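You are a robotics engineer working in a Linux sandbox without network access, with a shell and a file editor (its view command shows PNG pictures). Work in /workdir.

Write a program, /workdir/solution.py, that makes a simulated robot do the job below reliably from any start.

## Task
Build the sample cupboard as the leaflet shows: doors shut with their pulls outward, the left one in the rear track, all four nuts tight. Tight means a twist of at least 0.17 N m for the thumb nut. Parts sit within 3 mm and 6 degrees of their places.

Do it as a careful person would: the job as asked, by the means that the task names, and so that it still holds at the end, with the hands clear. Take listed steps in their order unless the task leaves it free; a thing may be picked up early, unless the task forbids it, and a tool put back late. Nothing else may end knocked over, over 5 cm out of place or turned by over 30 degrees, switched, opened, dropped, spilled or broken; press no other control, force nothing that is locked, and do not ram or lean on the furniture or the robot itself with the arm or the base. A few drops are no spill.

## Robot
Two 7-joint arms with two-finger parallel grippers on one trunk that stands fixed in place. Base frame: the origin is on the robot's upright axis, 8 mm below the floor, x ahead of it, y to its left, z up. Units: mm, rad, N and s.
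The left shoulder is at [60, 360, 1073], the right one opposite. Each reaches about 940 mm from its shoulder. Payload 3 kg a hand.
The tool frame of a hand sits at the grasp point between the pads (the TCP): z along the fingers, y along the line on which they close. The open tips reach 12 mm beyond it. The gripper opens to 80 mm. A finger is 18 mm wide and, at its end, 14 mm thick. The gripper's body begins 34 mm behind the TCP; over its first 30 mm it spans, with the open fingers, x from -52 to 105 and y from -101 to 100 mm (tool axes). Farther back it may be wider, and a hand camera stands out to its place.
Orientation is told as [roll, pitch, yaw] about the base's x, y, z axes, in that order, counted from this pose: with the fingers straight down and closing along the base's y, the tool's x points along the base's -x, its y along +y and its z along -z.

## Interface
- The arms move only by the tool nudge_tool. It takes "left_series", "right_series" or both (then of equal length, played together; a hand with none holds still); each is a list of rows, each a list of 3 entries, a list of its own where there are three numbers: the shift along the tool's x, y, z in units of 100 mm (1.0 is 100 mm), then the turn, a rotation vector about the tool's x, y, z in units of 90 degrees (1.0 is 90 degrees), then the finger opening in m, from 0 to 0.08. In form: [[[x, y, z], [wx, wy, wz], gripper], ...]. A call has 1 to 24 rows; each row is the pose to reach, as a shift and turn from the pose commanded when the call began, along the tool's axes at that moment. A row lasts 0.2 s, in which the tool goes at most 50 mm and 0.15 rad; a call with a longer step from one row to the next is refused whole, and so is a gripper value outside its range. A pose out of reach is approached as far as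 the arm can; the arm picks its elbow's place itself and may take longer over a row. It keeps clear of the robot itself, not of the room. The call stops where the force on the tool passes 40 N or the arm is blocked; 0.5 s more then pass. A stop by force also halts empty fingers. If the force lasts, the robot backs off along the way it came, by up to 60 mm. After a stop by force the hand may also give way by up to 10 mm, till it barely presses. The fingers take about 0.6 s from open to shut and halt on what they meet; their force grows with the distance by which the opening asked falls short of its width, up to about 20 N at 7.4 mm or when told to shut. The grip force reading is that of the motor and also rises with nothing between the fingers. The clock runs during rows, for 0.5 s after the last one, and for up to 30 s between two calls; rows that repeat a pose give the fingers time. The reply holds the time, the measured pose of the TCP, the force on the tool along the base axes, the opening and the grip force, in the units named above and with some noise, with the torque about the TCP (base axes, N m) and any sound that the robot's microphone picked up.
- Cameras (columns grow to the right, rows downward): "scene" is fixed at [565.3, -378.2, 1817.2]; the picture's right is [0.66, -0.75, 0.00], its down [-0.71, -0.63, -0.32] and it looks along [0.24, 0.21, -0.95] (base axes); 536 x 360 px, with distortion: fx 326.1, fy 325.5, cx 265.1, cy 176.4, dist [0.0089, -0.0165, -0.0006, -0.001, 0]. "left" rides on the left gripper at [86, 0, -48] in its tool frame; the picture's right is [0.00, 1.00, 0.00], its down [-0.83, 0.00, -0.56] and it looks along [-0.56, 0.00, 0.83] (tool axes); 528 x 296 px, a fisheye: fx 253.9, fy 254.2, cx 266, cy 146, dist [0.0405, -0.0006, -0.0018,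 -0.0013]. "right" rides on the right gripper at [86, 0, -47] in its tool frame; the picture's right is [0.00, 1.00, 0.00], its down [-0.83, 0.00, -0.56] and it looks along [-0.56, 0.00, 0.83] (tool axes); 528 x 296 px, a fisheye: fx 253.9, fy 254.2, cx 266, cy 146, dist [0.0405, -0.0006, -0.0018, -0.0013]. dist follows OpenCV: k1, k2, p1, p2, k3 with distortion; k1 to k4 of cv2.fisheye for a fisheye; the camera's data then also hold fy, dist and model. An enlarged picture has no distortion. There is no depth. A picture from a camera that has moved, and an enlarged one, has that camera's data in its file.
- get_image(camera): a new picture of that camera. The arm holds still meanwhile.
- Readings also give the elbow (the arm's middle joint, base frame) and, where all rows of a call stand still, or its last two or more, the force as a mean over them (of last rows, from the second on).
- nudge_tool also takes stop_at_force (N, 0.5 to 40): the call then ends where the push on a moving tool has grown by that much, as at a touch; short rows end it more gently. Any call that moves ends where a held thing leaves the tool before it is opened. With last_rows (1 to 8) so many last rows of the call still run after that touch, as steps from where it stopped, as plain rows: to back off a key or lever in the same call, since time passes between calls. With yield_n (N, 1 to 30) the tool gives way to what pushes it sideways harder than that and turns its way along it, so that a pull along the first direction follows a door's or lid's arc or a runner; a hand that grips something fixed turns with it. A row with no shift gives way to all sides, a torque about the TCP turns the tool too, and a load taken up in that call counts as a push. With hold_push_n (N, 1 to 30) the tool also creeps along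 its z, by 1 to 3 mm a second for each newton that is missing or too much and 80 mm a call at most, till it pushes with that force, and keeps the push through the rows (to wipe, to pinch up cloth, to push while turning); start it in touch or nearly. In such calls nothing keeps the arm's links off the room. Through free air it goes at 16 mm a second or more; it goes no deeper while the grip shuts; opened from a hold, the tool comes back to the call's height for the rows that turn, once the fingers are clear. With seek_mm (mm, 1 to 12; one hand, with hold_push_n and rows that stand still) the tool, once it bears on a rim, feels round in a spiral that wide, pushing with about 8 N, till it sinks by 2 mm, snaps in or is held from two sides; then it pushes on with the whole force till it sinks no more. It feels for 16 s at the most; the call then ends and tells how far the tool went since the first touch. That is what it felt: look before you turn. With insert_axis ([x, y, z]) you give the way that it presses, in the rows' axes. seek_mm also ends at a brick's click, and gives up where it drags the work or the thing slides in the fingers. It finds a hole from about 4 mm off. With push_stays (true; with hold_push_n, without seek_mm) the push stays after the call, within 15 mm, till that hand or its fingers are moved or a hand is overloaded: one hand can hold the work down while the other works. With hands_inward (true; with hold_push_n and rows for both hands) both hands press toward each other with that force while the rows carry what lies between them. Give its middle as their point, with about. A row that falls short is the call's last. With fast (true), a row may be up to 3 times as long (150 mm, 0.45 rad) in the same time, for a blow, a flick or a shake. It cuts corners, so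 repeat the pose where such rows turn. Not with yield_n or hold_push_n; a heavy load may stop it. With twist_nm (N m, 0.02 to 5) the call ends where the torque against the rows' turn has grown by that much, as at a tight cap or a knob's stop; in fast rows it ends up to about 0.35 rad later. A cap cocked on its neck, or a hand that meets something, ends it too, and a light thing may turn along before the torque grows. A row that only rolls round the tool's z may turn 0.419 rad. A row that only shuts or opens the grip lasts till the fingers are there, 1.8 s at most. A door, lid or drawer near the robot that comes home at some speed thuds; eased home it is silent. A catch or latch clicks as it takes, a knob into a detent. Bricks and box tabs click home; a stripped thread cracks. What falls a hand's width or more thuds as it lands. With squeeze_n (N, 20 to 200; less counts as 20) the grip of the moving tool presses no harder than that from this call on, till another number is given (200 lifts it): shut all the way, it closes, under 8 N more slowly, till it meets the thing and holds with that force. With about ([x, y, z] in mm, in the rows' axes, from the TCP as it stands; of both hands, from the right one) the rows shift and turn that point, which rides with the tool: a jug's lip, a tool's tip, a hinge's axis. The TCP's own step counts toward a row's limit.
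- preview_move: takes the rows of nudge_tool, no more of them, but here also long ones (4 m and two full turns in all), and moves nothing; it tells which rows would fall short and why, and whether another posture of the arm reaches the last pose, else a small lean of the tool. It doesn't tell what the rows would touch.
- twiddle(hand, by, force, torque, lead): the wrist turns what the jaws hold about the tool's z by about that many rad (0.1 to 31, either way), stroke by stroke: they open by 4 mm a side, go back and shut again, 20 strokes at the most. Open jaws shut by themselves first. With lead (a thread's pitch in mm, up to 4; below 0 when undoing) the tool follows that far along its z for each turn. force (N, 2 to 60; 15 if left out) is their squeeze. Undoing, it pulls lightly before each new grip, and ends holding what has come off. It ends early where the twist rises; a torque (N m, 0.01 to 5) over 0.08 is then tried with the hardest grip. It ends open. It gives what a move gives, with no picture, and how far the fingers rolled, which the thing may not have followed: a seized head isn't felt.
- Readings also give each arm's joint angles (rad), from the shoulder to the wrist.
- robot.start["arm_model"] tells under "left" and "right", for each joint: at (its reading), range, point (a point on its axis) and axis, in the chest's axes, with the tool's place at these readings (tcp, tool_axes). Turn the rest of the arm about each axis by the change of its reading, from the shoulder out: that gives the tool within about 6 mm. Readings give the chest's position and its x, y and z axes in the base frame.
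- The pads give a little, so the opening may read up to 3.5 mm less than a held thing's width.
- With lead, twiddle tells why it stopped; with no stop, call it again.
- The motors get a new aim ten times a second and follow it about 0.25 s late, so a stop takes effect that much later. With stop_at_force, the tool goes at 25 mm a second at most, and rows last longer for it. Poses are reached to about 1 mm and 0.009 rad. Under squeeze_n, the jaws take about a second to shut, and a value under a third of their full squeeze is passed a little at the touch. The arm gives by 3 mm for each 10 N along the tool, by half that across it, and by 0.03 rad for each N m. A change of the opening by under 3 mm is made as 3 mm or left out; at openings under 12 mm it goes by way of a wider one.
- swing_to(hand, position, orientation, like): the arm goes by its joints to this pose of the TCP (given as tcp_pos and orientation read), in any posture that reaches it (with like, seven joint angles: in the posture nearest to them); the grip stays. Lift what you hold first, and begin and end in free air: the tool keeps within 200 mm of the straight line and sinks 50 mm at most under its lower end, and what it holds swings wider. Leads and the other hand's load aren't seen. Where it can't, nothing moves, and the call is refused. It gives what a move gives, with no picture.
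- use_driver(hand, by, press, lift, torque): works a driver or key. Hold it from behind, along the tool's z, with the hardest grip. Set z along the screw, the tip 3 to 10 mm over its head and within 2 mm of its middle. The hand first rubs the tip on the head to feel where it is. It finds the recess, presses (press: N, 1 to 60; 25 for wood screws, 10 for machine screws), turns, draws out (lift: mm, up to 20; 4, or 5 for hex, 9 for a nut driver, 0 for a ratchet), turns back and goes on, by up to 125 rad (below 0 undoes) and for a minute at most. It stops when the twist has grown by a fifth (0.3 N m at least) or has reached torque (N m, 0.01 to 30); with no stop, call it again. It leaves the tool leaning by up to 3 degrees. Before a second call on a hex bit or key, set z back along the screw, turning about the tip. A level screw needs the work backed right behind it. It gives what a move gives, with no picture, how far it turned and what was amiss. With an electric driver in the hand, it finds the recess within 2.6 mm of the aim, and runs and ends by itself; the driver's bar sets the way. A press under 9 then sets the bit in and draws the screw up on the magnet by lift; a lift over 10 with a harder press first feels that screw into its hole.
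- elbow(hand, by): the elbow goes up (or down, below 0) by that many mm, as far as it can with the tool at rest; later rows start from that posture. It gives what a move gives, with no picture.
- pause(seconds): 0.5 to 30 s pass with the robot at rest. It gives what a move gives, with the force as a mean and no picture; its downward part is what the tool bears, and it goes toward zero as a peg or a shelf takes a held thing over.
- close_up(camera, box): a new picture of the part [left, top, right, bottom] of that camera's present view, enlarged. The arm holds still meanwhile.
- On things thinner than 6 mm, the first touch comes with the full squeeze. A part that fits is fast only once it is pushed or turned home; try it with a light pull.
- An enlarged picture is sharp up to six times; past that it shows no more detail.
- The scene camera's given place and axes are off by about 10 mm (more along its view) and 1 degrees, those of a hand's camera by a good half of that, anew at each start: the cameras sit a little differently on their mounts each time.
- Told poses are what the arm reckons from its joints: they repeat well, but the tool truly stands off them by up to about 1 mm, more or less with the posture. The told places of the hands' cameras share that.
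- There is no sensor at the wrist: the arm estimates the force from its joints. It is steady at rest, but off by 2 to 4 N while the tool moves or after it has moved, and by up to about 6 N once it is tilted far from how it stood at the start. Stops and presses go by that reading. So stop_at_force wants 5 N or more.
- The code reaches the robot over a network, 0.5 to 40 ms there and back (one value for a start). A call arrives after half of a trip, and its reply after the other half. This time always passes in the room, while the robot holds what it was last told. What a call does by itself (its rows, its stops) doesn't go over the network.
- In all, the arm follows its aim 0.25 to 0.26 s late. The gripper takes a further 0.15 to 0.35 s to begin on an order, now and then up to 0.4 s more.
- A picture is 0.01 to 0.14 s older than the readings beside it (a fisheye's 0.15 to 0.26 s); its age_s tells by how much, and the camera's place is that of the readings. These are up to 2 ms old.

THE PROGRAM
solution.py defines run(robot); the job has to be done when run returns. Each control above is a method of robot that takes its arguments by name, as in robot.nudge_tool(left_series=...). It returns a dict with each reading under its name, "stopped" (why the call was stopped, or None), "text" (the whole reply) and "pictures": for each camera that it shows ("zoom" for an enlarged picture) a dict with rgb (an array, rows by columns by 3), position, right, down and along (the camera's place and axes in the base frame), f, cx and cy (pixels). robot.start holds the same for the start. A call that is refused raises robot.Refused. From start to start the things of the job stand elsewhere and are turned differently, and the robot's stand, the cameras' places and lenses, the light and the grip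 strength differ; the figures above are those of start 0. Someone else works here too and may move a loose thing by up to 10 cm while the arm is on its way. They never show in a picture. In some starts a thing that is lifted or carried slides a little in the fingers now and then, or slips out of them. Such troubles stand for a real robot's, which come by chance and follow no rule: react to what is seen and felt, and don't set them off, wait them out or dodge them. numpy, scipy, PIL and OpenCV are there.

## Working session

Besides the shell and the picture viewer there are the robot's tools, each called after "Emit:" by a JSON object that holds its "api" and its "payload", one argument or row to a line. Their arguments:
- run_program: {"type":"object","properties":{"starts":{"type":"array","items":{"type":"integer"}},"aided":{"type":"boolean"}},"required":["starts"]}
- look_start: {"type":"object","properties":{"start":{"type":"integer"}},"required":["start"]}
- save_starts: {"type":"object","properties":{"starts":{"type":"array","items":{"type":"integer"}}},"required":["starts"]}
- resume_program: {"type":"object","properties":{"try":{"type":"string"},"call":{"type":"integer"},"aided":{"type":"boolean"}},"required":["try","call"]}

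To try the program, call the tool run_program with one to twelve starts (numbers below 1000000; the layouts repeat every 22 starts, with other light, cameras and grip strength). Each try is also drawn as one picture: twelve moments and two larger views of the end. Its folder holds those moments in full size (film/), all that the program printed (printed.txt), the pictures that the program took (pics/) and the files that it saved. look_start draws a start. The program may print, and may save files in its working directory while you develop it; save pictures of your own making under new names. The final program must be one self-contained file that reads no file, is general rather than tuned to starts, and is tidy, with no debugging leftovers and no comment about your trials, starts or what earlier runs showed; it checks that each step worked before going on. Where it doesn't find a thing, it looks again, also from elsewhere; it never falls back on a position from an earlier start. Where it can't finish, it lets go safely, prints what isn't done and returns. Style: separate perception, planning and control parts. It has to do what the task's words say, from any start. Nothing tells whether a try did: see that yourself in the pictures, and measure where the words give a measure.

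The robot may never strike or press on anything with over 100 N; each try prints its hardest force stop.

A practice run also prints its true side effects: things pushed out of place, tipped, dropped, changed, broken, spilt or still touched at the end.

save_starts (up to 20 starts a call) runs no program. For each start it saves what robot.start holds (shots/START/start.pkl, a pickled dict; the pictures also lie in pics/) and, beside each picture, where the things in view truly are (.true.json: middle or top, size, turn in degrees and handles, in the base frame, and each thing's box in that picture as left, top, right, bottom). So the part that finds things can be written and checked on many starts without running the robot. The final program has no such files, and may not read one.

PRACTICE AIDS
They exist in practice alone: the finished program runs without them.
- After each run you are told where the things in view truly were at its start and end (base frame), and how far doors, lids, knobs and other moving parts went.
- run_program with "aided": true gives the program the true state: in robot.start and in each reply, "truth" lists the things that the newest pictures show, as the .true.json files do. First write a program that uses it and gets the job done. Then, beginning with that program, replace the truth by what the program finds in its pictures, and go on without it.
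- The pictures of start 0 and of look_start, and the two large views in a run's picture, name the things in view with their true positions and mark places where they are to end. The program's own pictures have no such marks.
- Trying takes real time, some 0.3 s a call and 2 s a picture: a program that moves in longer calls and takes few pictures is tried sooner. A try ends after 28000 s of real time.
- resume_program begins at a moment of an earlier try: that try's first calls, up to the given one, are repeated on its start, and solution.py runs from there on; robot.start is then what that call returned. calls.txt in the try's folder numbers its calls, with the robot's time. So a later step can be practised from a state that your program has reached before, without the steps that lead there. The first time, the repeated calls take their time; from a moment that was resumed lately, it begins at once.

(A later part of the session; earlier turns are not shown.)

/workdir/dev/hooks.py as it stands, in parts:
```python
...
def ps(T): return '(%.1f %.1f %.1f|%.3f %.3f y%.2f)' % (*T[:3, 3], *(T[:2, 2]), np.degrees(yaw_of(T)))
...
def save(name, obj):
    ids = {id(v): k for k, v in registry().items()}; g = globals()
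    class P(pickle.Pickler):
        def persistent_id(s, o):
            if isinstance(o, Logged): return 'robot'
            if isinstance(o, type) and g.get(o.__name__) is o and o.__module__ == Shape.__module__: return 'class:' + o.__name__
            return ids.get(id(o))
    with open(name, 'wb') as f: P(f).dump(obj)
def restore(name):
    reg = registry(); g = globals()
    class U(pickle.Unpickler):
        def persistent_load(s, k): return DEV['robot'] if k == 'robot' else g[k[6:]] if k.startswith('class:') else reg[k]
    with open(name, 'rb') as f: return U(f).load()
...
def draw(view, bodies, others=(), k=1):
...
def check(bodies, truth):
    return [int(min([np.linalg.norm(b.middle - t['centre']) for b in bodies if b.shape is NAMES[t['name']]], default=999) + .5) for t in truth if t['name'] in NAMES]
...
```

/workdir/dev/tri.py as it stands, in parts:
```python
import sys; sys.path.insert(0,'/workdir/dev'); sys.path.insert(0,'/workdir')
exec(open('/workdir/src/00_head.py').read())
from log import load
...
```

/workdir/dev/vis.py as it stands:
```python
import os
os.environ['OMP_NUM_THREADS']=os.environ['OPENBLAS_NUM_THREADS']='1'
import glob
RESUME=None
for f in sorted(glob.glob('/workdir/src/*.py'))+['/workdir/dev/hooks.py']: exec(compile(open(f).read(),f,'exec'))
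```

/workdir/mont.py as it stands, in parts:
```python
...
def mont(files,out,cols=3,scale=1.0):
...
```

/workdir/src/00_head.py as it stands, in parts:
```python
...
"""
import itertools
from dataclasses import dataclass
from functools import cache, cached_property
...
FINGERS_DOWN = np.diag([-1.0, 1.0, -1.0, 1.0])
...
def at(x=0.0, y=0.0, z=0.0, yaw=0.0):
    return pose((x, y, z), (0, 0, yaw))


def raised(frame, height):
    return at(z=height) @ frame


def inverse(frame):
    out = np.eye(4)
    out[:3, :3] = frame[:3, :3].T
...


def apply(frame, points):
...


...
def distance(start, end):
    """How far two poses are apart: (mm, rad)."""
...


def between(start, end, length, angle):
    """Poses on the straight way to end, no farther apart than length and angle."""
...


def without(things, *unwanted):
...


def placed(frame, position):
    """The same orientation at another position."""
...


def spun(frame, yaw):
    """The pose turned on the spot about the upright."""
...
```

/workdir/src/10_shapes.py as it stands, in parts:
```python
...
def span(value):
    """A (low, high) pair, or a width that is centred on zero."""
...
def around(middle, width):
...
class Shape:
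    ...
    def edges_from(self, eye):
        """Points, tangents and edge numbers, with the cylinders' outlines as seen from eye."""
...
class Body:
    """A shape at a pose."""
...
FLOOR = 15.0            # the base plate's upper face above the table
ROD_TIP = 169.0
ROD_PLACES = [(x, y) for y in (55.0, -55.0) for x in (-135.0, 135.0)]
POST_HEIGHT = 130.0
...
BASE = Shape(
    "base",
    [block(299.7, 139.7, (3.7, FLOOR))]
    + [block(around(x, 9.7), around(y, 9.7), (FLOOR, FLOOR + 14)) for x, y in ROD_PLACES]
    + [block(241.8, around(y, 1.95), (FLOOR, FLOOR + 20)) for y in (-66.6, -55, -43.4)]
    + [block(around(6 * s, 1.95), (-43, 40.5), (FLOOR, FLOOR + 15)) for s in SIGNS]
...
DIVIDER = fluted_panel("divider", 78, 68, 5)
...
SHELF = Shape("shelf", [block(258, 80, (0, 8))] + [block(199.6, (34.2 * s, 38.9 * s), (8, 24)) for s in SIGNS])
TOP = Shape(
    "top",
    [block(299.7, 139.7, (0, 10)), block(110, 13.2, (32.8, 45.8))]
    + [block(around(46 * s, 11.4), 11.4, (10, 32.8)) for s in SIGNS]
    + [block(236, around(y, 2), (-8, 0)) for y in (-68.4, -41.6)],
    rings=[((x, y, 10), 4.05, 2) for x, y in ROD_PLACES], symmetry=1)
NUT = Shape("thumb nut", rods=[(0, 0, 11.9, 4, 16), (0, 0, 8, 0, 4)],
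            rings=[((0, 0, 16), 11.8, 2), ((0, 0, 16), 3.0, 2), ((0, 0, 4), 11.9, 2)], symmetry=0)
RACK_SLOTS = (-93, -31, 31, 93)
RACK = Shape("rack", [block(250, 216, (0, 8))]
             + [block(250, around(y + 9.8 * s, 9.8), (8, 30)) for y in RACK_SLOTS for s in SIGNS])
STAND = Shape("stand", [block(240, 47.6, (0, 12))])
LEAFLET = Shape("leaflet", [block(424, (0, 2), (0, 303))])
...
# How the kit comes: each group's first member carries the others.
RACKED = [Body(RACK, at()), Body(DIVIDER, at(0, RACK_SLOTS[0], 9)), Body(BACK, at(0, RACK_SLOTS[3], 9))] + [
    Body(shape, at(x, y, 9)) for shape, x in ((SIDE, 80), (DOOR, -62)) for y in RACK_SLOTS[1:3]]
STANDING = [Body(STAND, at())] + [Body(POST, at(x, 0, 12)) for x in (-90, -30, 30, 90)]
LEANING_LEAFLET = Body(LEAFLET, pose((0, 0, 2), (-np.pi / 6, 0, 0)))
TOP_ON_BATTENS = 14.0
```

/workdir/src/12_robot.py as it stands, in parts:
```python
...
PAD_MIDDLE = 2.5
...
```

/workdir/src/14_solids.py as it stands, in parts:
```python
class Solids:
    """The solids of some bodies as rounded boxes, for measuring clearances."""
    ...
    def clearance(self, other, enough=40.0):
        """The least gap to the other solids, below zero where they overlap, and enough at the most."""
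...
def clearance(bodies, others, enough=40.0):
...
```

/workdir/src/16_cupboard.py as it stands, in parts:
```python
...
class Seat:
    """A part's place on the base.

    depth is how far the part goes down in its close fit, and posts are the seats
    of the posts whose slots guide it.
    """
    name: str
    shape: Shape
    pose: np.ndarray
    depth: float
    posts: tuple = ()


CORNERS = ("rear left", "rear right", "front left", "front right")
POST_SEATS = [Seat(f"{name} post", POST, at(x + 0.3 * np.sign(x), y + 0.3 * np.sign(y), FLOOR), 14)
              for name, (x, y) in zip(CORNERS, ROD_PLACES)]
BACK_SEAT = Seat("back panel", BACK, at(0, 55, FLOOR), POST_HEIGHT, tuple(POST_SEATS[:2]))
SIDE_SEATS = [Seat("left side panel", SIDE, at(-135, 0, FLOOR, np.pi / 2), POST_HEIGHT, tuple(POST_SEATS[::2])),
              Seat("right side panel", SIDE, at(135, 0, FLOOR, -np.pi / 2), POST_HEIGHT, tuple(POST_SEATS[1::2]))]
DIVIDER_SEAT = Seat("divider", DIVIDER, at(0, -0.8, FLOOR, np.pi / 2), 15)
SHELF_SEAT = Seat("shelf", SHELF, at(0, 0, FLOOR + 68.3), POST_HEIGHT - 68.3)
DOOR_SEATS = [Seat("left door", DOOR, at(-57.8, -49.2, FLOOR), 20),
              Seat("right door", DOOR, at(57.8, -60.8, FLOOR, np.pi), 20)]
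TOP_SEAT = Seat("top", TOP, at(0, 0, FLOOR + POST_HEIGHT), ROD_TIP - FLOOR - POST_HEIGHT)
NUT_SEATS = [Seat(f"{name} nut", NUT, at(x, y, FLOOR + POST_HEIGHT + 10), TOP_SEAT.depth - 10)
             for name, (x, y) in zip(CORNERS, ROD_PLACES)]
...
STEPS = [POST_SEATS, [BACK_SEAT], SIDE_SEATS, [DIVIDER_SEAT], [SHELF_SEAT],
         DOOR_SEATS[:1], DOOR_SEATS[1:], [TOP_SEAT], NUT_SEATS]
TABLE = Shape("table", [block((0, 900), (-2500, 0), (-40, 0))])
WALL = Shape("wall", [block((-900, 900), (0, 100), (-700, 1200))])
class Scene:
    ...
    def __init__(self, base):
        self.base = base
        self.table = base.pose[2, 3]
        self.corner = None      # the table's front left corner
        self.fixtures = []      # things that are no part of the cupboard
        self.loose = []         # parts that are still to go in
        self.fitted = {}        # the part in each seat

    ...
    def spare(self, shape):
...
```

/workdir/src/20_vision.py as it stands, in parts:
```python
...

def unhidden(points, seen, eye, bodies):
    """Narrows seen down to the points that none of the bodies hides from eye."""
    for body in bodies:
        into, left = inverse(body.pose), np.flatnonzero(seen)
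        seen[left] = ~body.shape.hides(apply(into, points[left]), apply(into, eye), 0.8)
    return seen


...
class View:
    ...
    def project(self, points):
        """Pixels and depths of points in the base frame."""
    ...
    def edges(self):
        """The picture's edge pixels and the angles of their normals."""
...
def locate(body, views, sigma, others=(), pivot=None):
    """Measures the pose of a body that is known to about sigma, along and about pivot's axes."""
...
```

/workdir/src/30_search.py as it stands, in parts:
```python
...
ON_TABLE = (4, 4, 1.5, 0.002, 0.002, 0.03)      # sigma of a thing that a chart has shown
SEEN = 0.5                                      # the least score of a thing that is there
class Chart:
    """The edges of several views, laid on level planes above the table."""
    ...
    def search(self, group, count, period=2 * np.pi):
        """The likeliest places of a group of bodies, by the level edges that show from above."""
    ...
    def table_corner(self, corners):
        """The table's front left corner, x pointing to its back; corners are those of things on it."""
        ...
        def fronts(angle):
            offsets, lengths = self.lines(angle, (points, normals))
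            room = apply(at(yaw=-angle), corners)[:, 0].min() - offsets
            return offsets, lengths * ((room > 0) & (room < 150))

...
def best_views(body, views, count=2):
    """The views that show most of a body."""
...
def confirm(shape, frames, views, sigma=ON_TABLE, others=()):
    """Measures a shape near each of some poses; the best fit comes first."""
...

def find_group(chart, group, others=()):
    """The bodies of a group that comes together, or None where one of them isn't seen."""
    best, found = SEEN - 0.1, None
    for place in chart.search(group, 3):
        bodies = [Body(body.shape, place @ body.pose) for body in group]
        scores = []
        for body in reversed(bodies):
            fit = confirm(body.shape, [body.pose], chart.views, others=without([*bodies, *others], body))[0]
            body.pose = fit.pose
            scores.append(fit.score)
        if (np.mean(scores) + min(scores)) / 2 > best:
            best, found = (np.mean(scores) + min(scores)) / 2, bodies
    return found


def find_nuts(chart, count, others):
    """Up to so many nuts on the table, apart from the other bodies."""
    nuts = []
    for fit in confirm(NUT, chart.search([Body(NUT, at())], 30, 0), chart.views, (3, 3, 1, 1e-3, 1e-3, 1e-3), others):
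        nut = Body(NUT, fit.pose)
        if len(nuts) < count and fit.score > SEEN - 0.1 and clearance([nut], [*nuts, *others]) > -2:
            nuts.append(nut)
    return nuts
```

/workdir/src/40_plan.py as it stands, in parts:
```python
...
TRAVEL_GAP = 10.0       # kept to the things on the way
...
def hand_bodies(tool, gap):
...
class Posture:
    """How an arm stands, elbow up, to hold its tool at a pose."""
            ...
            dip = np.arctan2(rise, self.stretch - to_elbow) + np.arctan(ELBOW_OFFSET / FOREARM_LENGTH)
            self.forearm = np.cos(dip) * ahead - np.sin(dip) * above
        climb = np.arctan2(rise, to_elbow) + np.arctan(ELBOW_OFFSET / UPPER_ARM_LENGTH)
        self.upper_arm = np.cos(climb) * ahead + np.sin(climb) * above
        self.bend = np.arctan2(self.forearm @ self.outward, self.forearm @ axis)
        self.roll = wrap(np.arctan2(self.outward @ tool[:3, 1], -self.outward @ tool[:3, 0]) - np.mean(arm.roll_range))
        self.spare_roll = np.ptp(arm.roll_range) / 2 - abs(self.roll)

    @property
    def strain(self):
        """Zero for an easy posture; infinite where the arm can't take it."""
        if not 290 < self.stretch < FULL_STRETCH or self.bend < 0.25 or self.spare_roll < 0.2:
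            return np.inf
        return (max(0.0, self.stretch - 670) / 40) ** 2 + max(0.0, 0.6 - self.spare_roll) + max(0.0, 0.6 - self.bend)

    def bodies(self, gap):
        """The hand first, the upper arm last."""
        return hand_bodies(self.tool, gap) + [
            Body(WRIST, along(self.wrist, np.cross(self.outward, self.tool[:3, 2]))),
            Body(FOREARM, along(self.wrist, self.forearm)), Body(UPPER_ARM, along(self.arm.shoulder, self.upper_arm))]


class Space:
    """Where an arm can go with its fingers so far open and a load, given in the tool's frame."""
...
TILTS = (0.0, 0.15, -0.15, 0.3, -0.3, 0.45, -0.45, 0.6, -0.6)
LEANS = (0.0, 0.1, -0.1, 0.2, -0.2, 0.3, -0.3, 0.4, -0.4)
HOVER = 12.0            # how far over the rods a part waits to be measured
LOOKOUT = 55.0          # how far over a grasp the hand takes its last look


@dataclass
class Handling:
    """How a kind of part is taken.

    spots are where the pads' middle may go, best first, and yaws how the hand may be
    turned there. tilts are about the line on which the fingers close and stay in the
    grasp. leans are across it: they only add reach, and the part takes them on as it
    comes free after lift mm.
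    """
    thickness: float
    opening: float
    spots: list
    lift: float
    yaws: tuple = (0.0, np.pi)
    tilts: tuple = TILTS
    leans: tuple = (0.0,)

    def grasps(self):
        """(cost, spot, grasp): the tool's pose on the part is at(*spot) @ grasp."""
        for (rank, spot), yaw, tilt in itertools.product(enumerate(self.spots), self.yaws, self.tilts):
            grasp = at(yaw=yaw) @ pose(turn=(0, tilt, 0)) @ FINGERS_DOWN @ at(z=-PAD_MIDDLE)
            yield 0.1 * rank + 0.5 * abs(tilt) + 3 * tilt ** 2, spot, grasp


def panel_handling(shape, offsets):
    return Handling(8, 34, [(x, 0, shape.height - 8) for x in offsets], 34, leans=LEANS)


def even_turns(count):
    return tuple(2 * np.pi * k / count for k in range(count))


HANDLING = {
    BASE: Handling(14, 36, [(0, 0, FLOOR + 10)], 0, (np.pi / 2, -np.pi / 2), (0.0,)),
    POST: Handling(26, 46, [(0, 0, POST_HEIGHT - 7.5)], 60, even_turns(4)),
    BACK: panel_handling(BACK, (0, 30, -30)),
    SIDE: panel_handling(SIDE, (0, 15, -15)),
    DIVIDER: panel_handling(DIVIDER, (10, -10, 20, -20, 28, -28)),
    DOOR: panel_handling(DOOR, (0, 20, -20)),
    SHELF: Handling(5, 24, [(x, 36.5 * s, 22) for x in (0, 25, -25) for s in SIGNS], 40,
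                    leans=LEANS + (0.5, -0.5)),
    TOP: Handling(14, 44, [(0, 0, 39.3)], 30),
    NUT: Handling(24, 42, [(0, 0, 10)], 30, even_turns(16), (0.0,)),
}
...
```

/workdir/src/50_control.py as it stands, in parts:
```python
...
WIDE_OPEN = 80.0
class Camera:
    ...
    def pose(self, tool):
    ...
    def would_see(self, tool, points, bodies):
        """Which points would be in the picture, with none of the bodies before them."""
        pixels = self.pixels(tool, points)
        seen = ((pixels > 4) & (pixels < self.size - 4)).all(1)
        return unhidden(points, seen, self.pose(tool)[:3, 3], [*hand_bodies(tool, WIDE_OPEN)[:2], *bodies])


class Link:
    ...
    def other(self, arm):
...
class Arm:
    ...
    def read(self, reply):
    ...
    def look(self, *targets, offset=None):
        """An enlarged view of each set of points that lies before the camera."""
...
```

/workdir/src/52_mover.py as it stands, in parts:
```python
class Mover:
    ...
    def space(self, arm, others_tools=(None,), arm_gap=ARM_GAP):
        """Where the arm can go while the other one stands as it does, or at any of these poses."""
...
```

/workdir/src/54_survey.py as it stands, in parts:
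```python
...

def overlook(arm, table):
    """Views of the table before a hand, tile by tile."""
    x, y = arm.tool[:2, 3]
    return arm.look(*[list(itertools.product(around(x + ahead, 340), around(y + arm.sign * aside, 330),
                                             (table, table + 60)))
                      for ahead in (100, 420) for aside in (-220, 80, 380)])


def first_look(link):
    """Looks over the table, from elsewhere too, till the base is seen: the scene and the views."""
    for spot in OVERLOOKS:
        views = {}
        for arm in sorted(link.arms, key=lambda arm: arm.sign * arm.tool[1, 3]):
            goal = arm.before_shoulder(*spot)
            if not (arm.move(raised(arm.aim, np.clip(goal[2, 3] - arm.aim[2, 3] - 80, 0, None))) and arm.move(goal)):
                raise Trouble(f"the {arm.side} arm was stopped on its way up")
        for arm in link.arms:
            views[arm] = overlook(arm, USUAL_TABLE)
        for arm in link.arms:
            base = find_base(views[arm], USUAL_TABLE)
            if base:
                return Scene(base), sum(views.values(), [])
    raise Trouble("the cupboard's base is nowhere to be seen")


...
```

View /tmp/a.png

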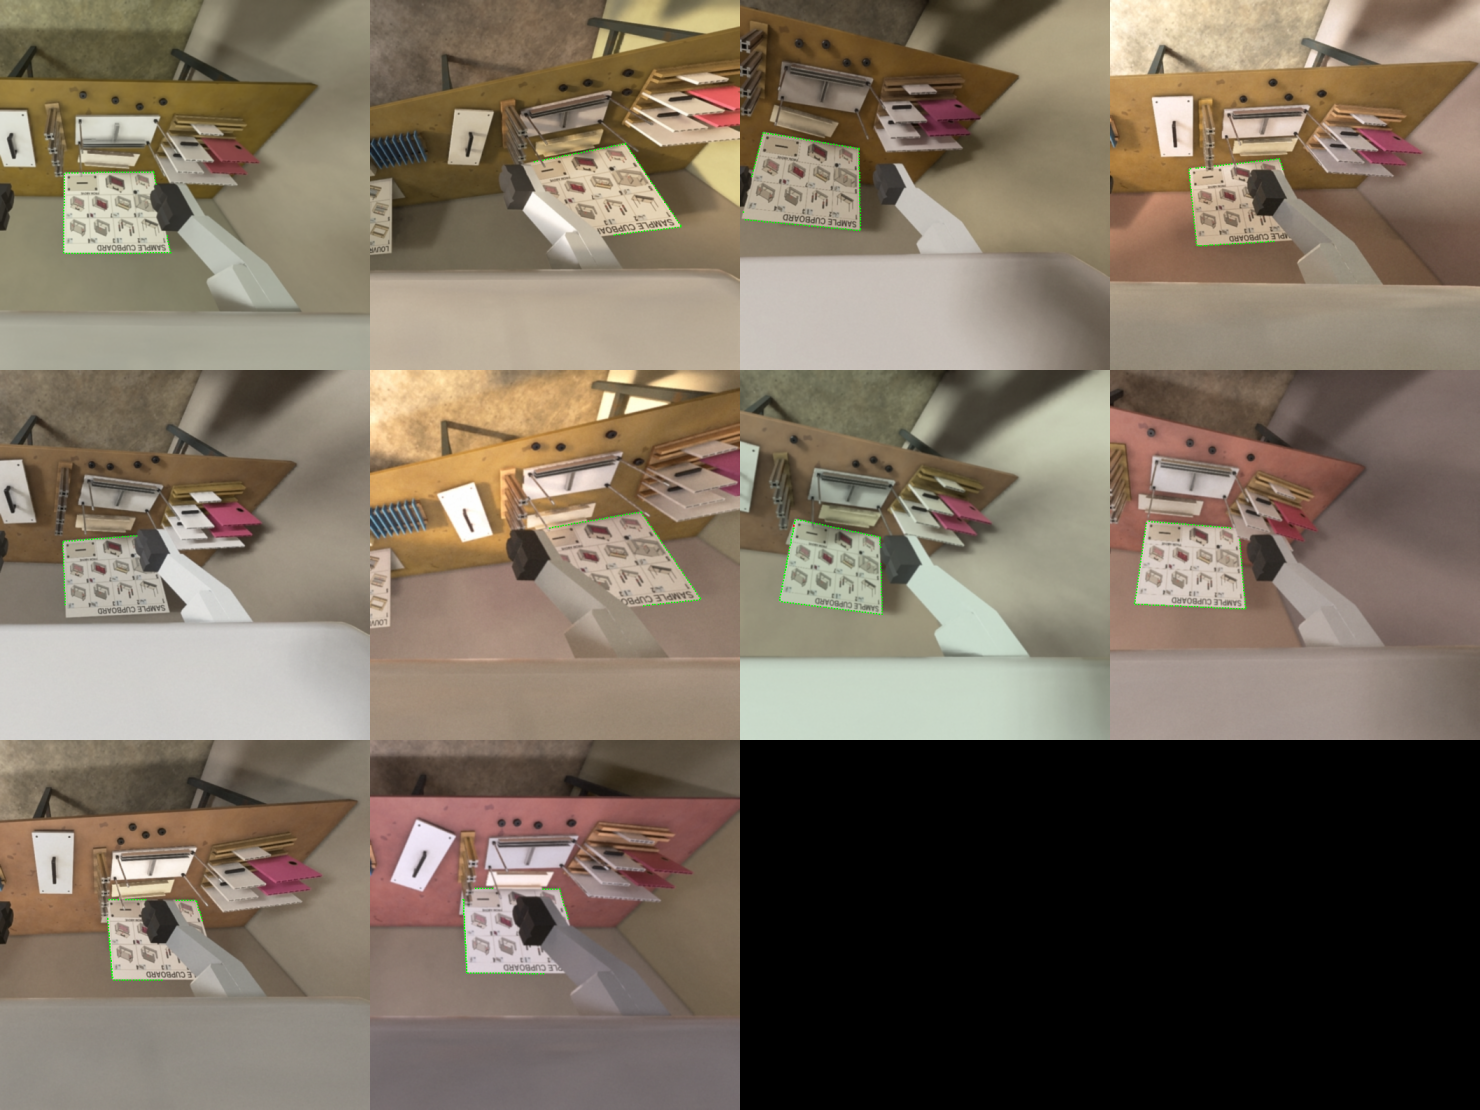

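```bash
cd /workdir && python3 - <<'EOF'
p='/workdir/src/10_shapes.py'; s=open(p).read()
s=s.replace("Body(DIVIDER, at(0, RACK_SLOTS[0], 9))","Body(DIVIDER, at(30, RACK_SLOTS[0], 9))")
s=s.replace("TOP_ON_BATTENS = 14.0\n","KIT = [RACKED, STANDING, [Body(SHELF, at())], [Body(TOP, at(z=14))]]\n")
open(p,'w').write(s)
EOF
cat > dev/t4.py <<'EOF'
exec(open('/workdir/dev/vis.py').read())
ims=[]
for S in sys.argv[1:]:
    D=restore(f'runs/009_start{S}/survey.pkl'); scene,views,truth=D['scene'],D['views'],D['truth']; t=time.time()
    B,c=restore(f'/tmp/B{S}.pkl'); B=[b for b in B if b.shape is not NUT]
    chart=Chart(views,scene.table); P=chart.search([Body(NUT,at())],60,0); out=[]
    for t in truth[-3:]:
        n=Body(NUT,at(*t['centre'][:2],scene.table)); d=[distance(p,n.pose)[0] for p in P]
        f=confirm(NUT,[n.pose],views,(3,3,1,1e-3,1e-3,1e-3),B)[0]; n.pose=f.pose
        out.append((int(np.argmin(d)),int(min(d)),round(f.score,2)))
        for v in best_views(n,views):
            p=v.project(n.middle)[0]; ims.append(cv2.getRectSubPix(draw(v,[n],B,2),(130,130),(float(2*p[0]),float(2*p[1]))))
    print(S,out)
mont(ims,'/tmp/a.png',12)
EOF
python3 dev/t4.py 110 113 115 118 119 121 122 126 128 130
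```

```text
110 [(1, 2, 0.76), (3, 1, 0.8), (0, 1, 0.81)]
113 [(0, 1, 0.88), (3, 0, 0.83), (1, 0, 0.79)]
115 [(3, 1, 0.85), (2, 2, 0.87), (1, 0, 0.82)]
118 [(2, 2, 0.88), (1, 2, 0.78), (0, 1, 0.86)]
119 [(1, 1, 0.73), (0, 1, 0.65), (4, 0, 0.64)]
121 [(0, 0, 0.84), (3, 2, 0.74), (2, 1, 0.91)]
122 [(2, 1, 0.78), (3, 0, 0.77), (1, 0, 0.77)]
126 [(0, 1, 0.86), (2, 0, 0.89), (1, 1, 0.85)]
128 [(1, 0, 0.78), (2, 1, 0.79), (3, 1, 0.74)]
130 [(3, 2, 0.81), (0, 1, 0.85), (1, 1, 0.9)]
```

View /tmp/a.png

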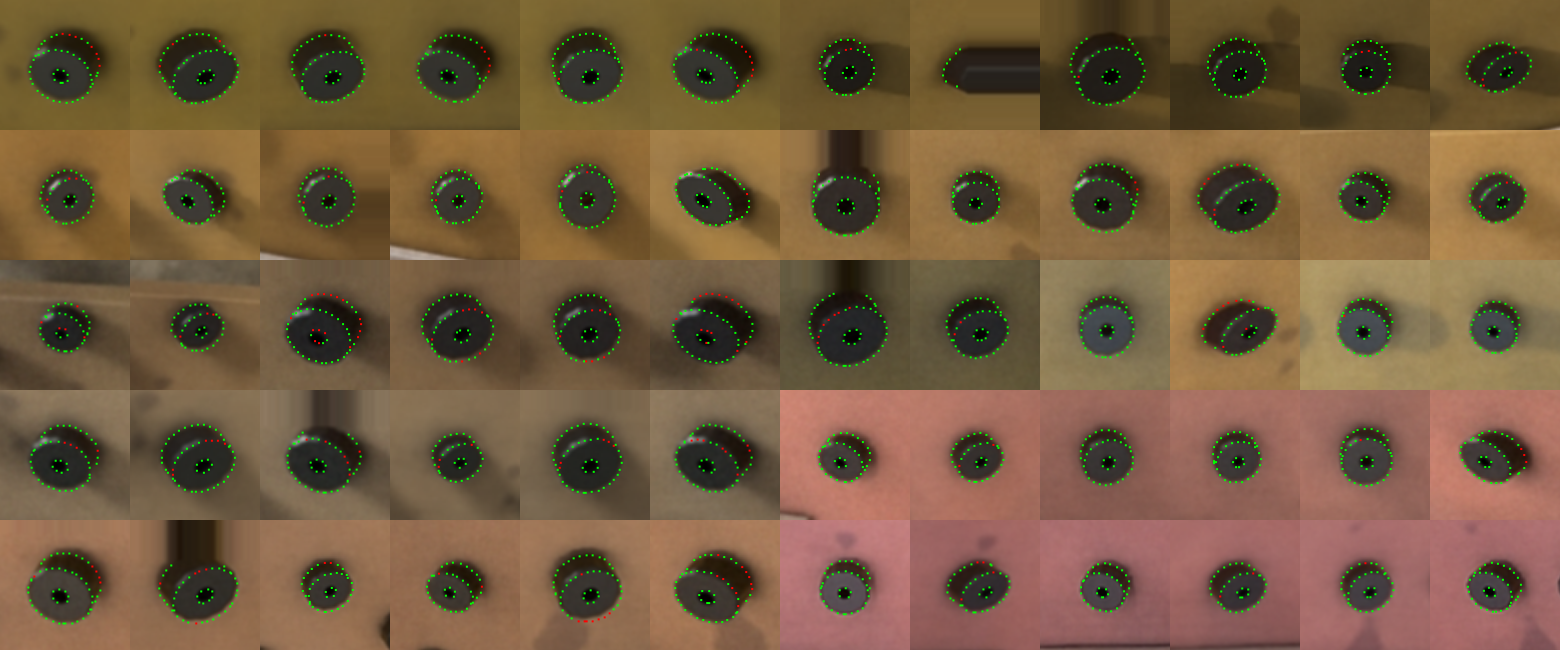

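```bash
cd /workdir && python3 - <<'EOF'
def sub(p,*pairs):
    p='/workdir/src/'+p; s=open(p).read()
    for a,b in zip(pairs[::2],pairs[1::2]):
        assert s.count(a)==1,(p,a,s.count(a)); s=s.replace(a,b)
    open(p,'w').write(s)
def cut(p,start,new,end=None):
    p='/workdir/src/'+p; s=open(p).read(); i=s.index(start); j=s.index(end,i+1) if end else len(s)
    open(p,'w').write(s[:i]+new+s[j:])
open('/workdir/dev/ed.py','w').write('''def sub(p,*pairs):
    p='/workdir/src/'+p; s=open(p).read()
    for a,b in zip(pairs[::2],pairs[1::2]):
        assert s.count(a)==1,(p,a,s.count(a)); s=s.replace(a,b)
    open(p,'w').write(s)
def cut(p,start,new,end=None):
    p='/workdir/src/'+p; s=open(p).read(); i=s.index(start); j=s.index(end,i+1) if end else len(s)
    open(p,'w').write(s[:i]+new+s[j:])
''')
sub('00_head.py','import itertools\n','import itertools\n')
sub('20_vision.py','def unhidden(points, seen, eye, bodies):','def unhidden(points, seen, eye, bodies, margin=0.8):','apply(into, eye), 0.8)','apply(into, eye), margin)')
sub('50_control.py','[*hand_bodies(tool, WIDE_OPEN)[:2], *bodies])','[*hand_bodies(tool, WIDE_OPEN)[:2], *bodies], -0.3)')
cut('30_search.py','def find_group(','''def find_group(chart, group, others=()):
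    """The bodies of a group that comes together, or None where one of them isn't seen."""
    best, found = SEEN - 0.1, None
    for place in chart.search(group, 3):
        bodies = [Body(body.shape, place @ body.pose) for body in group]
        fits = [confirm(body.shape, [body.pose], chart.views, ON_TABLE, without([*bodies, *others], body))[0]
                for body in bodies]
        shift = at(*np.median([(fit.pose - body.pose)[:3, 3] for fit, body in zip(fits, bodies)], axis=0))
        for fit, body in zip(fits, bodies):
            body.pose = fit.pose if distance(fit.pose, shift @ body.pose)[0] < 8 else shift @ body.pose
        scores = [fit.score for fit in fits]
        if (np.mean(scores) + min(scores)) / 2 > best:
            best, found = (np.mean(scores) + min(scores)) / 2, bodies
    return found


def find_leaflet(views, shelf, corner, others):
    """The leaflet, which leans behind the shelf."""
    behind = placed(corner @ at(yaw=-np.pi / 2), shelf.pose[:3, 3]) @ at(y=100)
    fits = [locate(Body(LEAFLET, foot @ LEANING_LEAFLET.pose), views, (45, 30, 1, 0.003, 0.001, 0.07), others, foot)
            for foot in (behind @ at(x=x) for x in (-120, 0, 120))]
    fit = max(fits, key=lambda fit: fit.score)
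    return Body(LEAFLET, fit.pose) if fit.score > SEEN else None


''','def find_nuts(')
sub('30_search.py','chart.search([Body(NUT, at())], 30, 0)','chart.search([Body(NUT, at())], 16, 0)','fit.score > SEEN - 0.1 and','fit.score > SEEN and')
cut('40_plan.py','    def grasps(self):','''    def grasps(self, square):
        """(cost, pick, grasp), cheapest first: the tool's pose on the part as it is taken and as it is held."""
        found = []
        for (rank, spot), yaw, tilt, lean in itertools.product(
                enumerate(self.spots), self.yaws, (0.0,) if square else self.tilts, self.leans):
            turn = at(yaw=yaw) @ pose(turn=(0, tilt, 0)) @ FINGERS_DOWN @ at(z=-PAD_MIDDLE)
            found.append((0.1 * rank + 0.5 * abs(tilt) + 3 * tilt ** 2 + 3 * abs(lean),
                          pose(spot, (lean, 0, 0)) @ turn, at(*spot) @ turn))
        return sorted(found, key=lambda grasp: grasp[0])


''','def panel_handling')
sub('40_plan.py','30, even_turns(16), (0.0,)),','30, even_turns(16), TILTS[:5]),')
cut('40_plan.py','@dataclass\nclass Transfer','''@dataclass
class Transfer:
    """How an arm takes a part to a goal; pick and grasp are tool poses in the part's frame."""
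    cost: float
    arm: object
    part: Body
    pick: np.ndarray
    grasp: np.ndarray
    goal: np.ndarray


def transfers_in_reach(arms, part, place, hover, square, dearest):
    """The ways to take a part to a place that the arms' joints allow, easiest first."""
    def strain(arm, tool, height):
        posture = Posture(arm, tool)
        return max(posture.strain, Posture(arm, raised(tool, height)).strain) + 0.02 * abs(posture.roll)

    goals = [place @ at(yaw=yaw) for yaw in even_turns(part.shape.symmetry or 8)]
    waiting = []
    for (cost, pick, grasp), arm in itertools.product(HANDLING[part.shape].grasps(square), arms):
        while waiting and waiting[0].cost <= cost:
            yield waiting.pop(0)
        cost += strain(arm, part.pose @ pick, LOOKOUT) if cost < dearest else 0
        for goal in goals if cost < dearest else ():
            total = cost + strain(arm, goal @ grasp, hover) + 0.03 * distance(part.pose, goal)[1]
            waiting += [Transfer(total, arm, part, pick, grasp, goal)] if total < dearest else []
        waiting.sort(key=lambda transfer: transfer.cost)
    yield from waiting


def plan_transfer(arms, part, place, hover, obstacles, square=False, dearest=np.inf):
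    """The easiest way to bring a part down on a place from hover mm above it, or None."""
    handling, others = HANDLING[part.shape], without(obstacles, part)
    spaces = {arm: Space(arm, others, handling.opening) for arm in arms}
    for transfer in transfers_in_reach(arms, part, place, hover, square, dearest):
        pick, put = part.pose @ transfer.pick, transfer.goal @ transfer.grasp
        if (all(clearance(hand_bodies(tool, 0)[1:], [part]) > 4 for tool in (pick, part.pose @ transfer.grasp))
                and all(spaces[transfer.arm].strain(raised(tool, height), margin) < np.inf
                        for height in (0, 15, 35, 55) for tool, margin in ((pick, 2.0), (put, 1.0)))):
            return transfer
    return None


def plan_fitting(arms, seat, parts, base, obstacles, dearest=np.inf):
    """The easiest transfer of one of the parts to a seat on a base at that pose, or None."""
    transfers = [plan_transfer(arms, part, raised(base @ seat.pose, seat.drop), seat.hover - seat.drop,
                               obstacles, seat.shape is NUT, dearest) for part in parts]
    return min(filter(None, transfers), key=lambda transfer: transfer.cost, default=None)


# ======================================================================
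# Planning: where to look from
# ======================================================================

STANDS = ((150, 190), (210, 190), (270, 210), (330, 240), (410, 270))    # a camera's distance and height


@dataclass(eq=False)
class Station:
    """A tool pose for looking at something from a bearing."""
    tool: np.ndarray
    bearing: float
    worth: float

    def worth_beside(self, others):
        """What it adds to the best match among other stations."""
        return self.worth * max(other.worth * (0.02 + abs(np.sin(self.bearing - other.bearing))) for other in others)


def plan_stations(space, probes, blockers):
    """For each bearing, the best tool pose from which the camera sees some of each set of points."""
    camera, points = space.arm.camera, np.concatenate(probes)
    splits = np.cumsum([len(probe) for probe in probes])[:-1]
    middle = np.mean([(probe.min(0) + probe.max(0)) / 2 for probe in probes], axis=0)
    stations = []
    for bearing in even_turns(24):
        options = []
        for (reach, height), swivel, pitch in itertools.product(STANDS, (0, 0.45, -0.45), (0.3, 0)):
            tool = (at(*middle, yaw=bearing) @ at(-reach, 0, height, swivel) @ pose(turn=(0, -pitch, 0))
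                    @ FINGERS_DOWN @ at(*-camera.mount[:3, 3]))
            if len(options) < 5 and space.strain(tool, 2 * TRAVEL_GAP) < 1:
                shares = [seen.mean() for seen in np.split(camera.would_see(tool, points, blockers), splits)]
                options.append(Station(tool, bearing, np.prod(shares) ** (1 / len(shares)) / np.hypot(reach, height)))
        stations += sorted((option for option in options if option.worth > 0), key=lambda option: option.worth)[-1:]
    return stations


def probes_on(*bodies):
    """Some points on the bodies' edges."""
    points = np.concatenate([apply(body.pose, body.shape.edges_from(np.array([1e3, 0, 1e3]))[0]) for body in bodies])
    return points[np.random.default_rng(0).permutation(len(points))[:80]]


# ======================================================================
# Planning: room to work in
# ======================================================================

EASY_REACH = 740.0
EDGE_GAP = 15.0         # kept to the table's front edge
NUT_ROOM = 55.0         # what the hand needs between a nut and the cupboard


def cupboard_before(seat, base):
    """The bodies that will stand on a base at that pose when it is the seat's turn."""
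    done = itertools.takewhile(lambda step: seat not in step, STEPS)
    return [Body(BASE, base)] + [Body(other.shape, base @ other.pose) for step in done for other in step]


def overreach(arms, points):
    reach = np.array([np.linalg.norm((points - arm.shoulder)[:, :2], axis=1) for arm in arms])
    return ((reach - EASY_REACH).clip(0) / 60) ** 2


def swept(body, frame):
    return [Body(body.shape, between_frame) for between_frame in between(body.pose, frame, 25, 0.1)]


def plan_workplace(arms, scene):
    """Where to draw the bare base so that both arms reach it and the parts round it."""
    base, nuts = scene.base, scene.spare(NUT)
    others = without(scene.obstacles, base, *nuts, *scene.room[:1])
    gaps = [min(35.0, clearance([base], [other]) - 0.5) for other in others]

    def cost(frame):
        there = [Body(BASE, frame)]
        length, angle = distance(base.pose, frame)
        return (overreach(arms, apply(frame, np.c_[ROD_PLACES, np.zeros(4)])).sum()
                + ((180 - clearance(there, scene.spare(SHELF), 180)) / 70) ** 2
                + 0.4 * sum(clearance(there, [nut], NUT_ROOM) < NUT_ROOM for nut in nuts)
                + 0.4 * (length > 1) + 0.002 * length + angle)

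    frames = [spun(placed(base.pose, base.pose[:3, 3] + scene.corner[:3, :2] @ (ahead, aside)), yaw)
              for ahead in range(-165, 16, 15) for aside in range(-100, 101, 20) for yaw in (-0.12, 0, 0.12)]
    for frame in sorted((frame for frame in frames if scene.bears(Body(BASE, frame), EDGE_GAP)), key=cost):
        if (all(clearance([Body(BASE, frame)], [other]) >= gap for other, gap in zip(others, gaps))
                and clearance(swept(base, frame), others) >= min(6.0, *gaps)):
            return frame
    return base.pose


def plan_parking(arms, part, seat, workplace, scene):
    """A transfer to a free spot where the part can be taken when its turn comes, or None."""
    others = without(scene.obstacles, part)
    later = without(others, *scene.cupboard) + cupboard_before(seat, workplace)
    taken = Solids(without(others, *scene.room[:1]) + swept(scene.base, workplace))
    bare_base = Solids([Body(BASE, workplace)])
    aside = apply(inverse(scene.corner), np.concatenate([thing.corners for thing in scene.things]))[:, 1]
    spots = [scene.corner @ at(ahead, y, 0, yaw) for ahead in range(30, 420, 15)
             for y in np.arange(aside.min(), aside.max(), 20)
             for yaw in ([0] if part.shape is NUT else np.pi / 2 + np.array([0, 0.3, -0.3, np.pi / 2]))]

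    def cost(spot):
        return distance(part.pose, spot)[0] / 200 + overreach(arms, spot[None, :3, 3]).clip(0, 1).sum()

    for spot in sorted(spots, key=cost):
        there = Body(part.shape, spot)
        if (scene.bears(there, EDGE_GAP) and Solids([there]).clearance(taken, 25) >= 25
                and Solids([there]).clearance(bare_base, NUT_ROOM + 10) >= NUT_ROOM + 10
                and plan_fitting(arms, seat, [there], workplace, later, 1.5)):
            transfer = plan_transfer(arms, part, spot, LOOKOUT, others)
            if transfer:
                return transfer
    return None


''')
sub('40_plan.py','HOVER = 12.0            # how far over the rods a part waits to be measured\n','')
sub('16_cupboard.py','''    depth is how far the part goes down in its close fit, and posts are the seats
    of the posts whose slots guide it.
''','''    depth is how far the part goes down in its close fit, and posts are the seats
    of the posts whose slots guide it. It goes down slide mm along its x from its
    place, and is let go drop mm over it.
''','''    posts: tuple = ()

''','''    posts: tuple = ()
    slide: float = 0.0
    drop: float = 0.0

    @property
    def hover(self):
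        """The height, a little over the rods, at which the part waits to be measured."""
        return ROD_TIP + 12 - self.pose[2, 3]

''','''SHELF_SEAT = Seat("shelf", SHELF, at(0, 0, FLOOR + 68.3), POST_HEIGHT - 68.3)''','''SHELF_SEAT = Seat("shelf", SHELF, at(0, 0, FLOOR + 68.3), POST_HEIGHT - 68.3, drop=4.5)''',
'at(-57.8, -49.2, FLOOR), 20)','at(-57.8, -49.2, FLOOR), 20, slide=4)','FLOOR, np.pi), 20)]','FLOOR, np.pi), 20, slide=4)]',
'''    @property
    def obstacles(self):
        room = [] if self.corner is None else [Body(TABLE, self.corner), Body(WALL, self.corner)]
        return self.things + room
''','''    @property
    def obstacles(self):
        return self.things + self.room

    @property
    def corner(self):
        """The table's front left corner, x pointing to its back."""
        return self.room[0].pose

    def bears(self, body, margin):
        """Whether the body stands on the table, by so much."""
        return apply(inverse(self.corner), body.corners)[:, 0].min() > margin
''','''        self.corner = None      # the table's front left corner
''','''        self.room = []          # the table and the wall at its left end
''')
cut('54_survey.py','def overlook(','''def overlook(arm, table):
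    """Views of the table before a hand, tile by tile, and a last one of what stands behind."""
    x, y = arm.tool[:2, 3]
    tiles = [(around(x + ahead, 340), around(y + arm.sign * aside, 330), (table, table + 60))
             for ahead in (100, 420) for aside in (-220, 80, 380)]
    return arm.look(*[list(itertools.product(*tile)) for tile in [*tiles, ((600, 1200), span(800), (table, table + 150))]])


''','def first_look')
EOF
cat >> src/54_survey.py <<'EOF'
EOF
python3 - <<'EOF'
exec(open('/workdir/dev/ed.py').read())
s=open('/workdir/src/30_search.py').read()
s+='''def take_stock(scene, tiles, far_views):
    """Adds to the scene what it lacks and the views show; tells whether the kit is complete then."""
    chart = Chart(tiles, scene.table)
    for group in KIT:
        if not any(thing.shape is group[0].shape for thing in scene.things):
            for body in find_group(chart, group, scene.things) or ():
                (scene.fixtures if body.shape in (RACK, STAND) else scene.loose).append(body)
    corner = chart.table_corner(np.concatenate([thing.corners for thing in scene.things]))
    if scene.spare(SHELF) and not any(thing.shape is LEAFLET for thing in scene.fixtures):
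        scene.fixtures += filter(None, [find_leaflet(far_views, scene.spare(SHELF)[0], corner, scene.things)])
    scene.loose += find_nuts(chart, len(NUT_SEATS) - len(scene.spare(NUT)), scene.things)
    corner = chart.table_corner(np.concatenate([thing.corners for thing in scene.things]))
    scene.room = [Body(TABLE, corner), Body(WALL, corner)]
    return len(scene.loose) == sum(map(len, STEPS))


'''
open('/workdir/src/30_search.py','w').write(s)
sub('30_search.py','(room > 0) & (room < 150)','(room > 0) & (room < 200)')
EOF
cat > dev/t5.py <<'EOF'
exec(open('/workdir/dev/vis.py').read())
for S in sys.argv[1:]:
    D=restore(f'runs/009_start{S}/survey.pkl'); scene,views,truth=D['scene'],D['views'],D['truth']; t=time.time()
    scene.__dict__.pop('corner'); scene.room=[]
    ok=take_stock(scene,views,D['wide'])
    print(S,ok,check(scene.things,truth),len(scene.fixtures),ps(scene.corner),'%.0f s'%(time.time()-t))
    save(f'/tmp/S{S}.pkl',(scene,D['link']))
EOF
python3 dev/t5.py 110 113 115 118 119 & python3 dev/t5.py 121 122 126 128 130; wait
```

```text
110 True [2, 1, 1, 1, 3, 1, 3, 2, 1, 1, 2, 3, 2, 3, 2, 3] 3 (558.4 552.8 748.1|0.000 0.000 y-1.38) 7 s
113 True [2, 1, 1, 2, 2, 1, 2, 2, 5, 2, 3, 1, 2, 1, 1, 2] 3 (359.8 808.4 731.4|0.000 0.000 y13.29) 8 s
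115 True [1, 2, 2, 2, 3, 2, 1, 1, 1, 1, 0, 2, 3, 1, 1, 1] 3 (542.9 462.6 731.8|0.000 0.000 y-13.29) 7 s
118 True [1, 2, 2, 1, 1, 2, 2, 2, 4, 3, 3, 2, 1, 2, 1, 1] 3 (487.1 672.3 732.6|0.000 0.000 y3.21) 8 s
119 True [2, 2, 2, 2, 7, 1, 1, 2, 2, 1, 3, 1, 3, 1, 2, 2] 3 (608.3 565.7 731.1|0.000 0.000 y-4.13) 7 s
121 True [2, 2, 2, 2, 2, 1, 0, 2, 1, 2, 3, 2, 1, 1, 1, 1] 3 (318.9 802.9 746.4|0.000 0.000 y14.44) 8 s
122 True [2, 2, 4, 0, 3, 2, 3, 1, 2, 1, 8, 1, 2, 2, 1, 1] 3 (671.6 524.6 730.8|0.000 0.000 y-13.29) 7 s
126 True [1, 1, 2, 2, 2, 2, 1, 1, 1, 1, 2, 1, 2, 1, 1, 1] 3 (630.0 426.6 733.3|0.000 0.000 y-13.29) 7 s
128 True [2, 2, 1, 1, 3, 1, 1, 2, 1, 2, 4, 2, 3, 2, 2, 2] 3 (497.1 654.9 738.5|0.000 0.000 y3.21) 8 s
130 True [2, 1, 2, 1, 3, 2, 2, 2, 4, 2, 1, 3, 1, 2, 2, 3] 3 (499.4 695.1 737.5|0.000 0.000 y-0.69) 8 s
```

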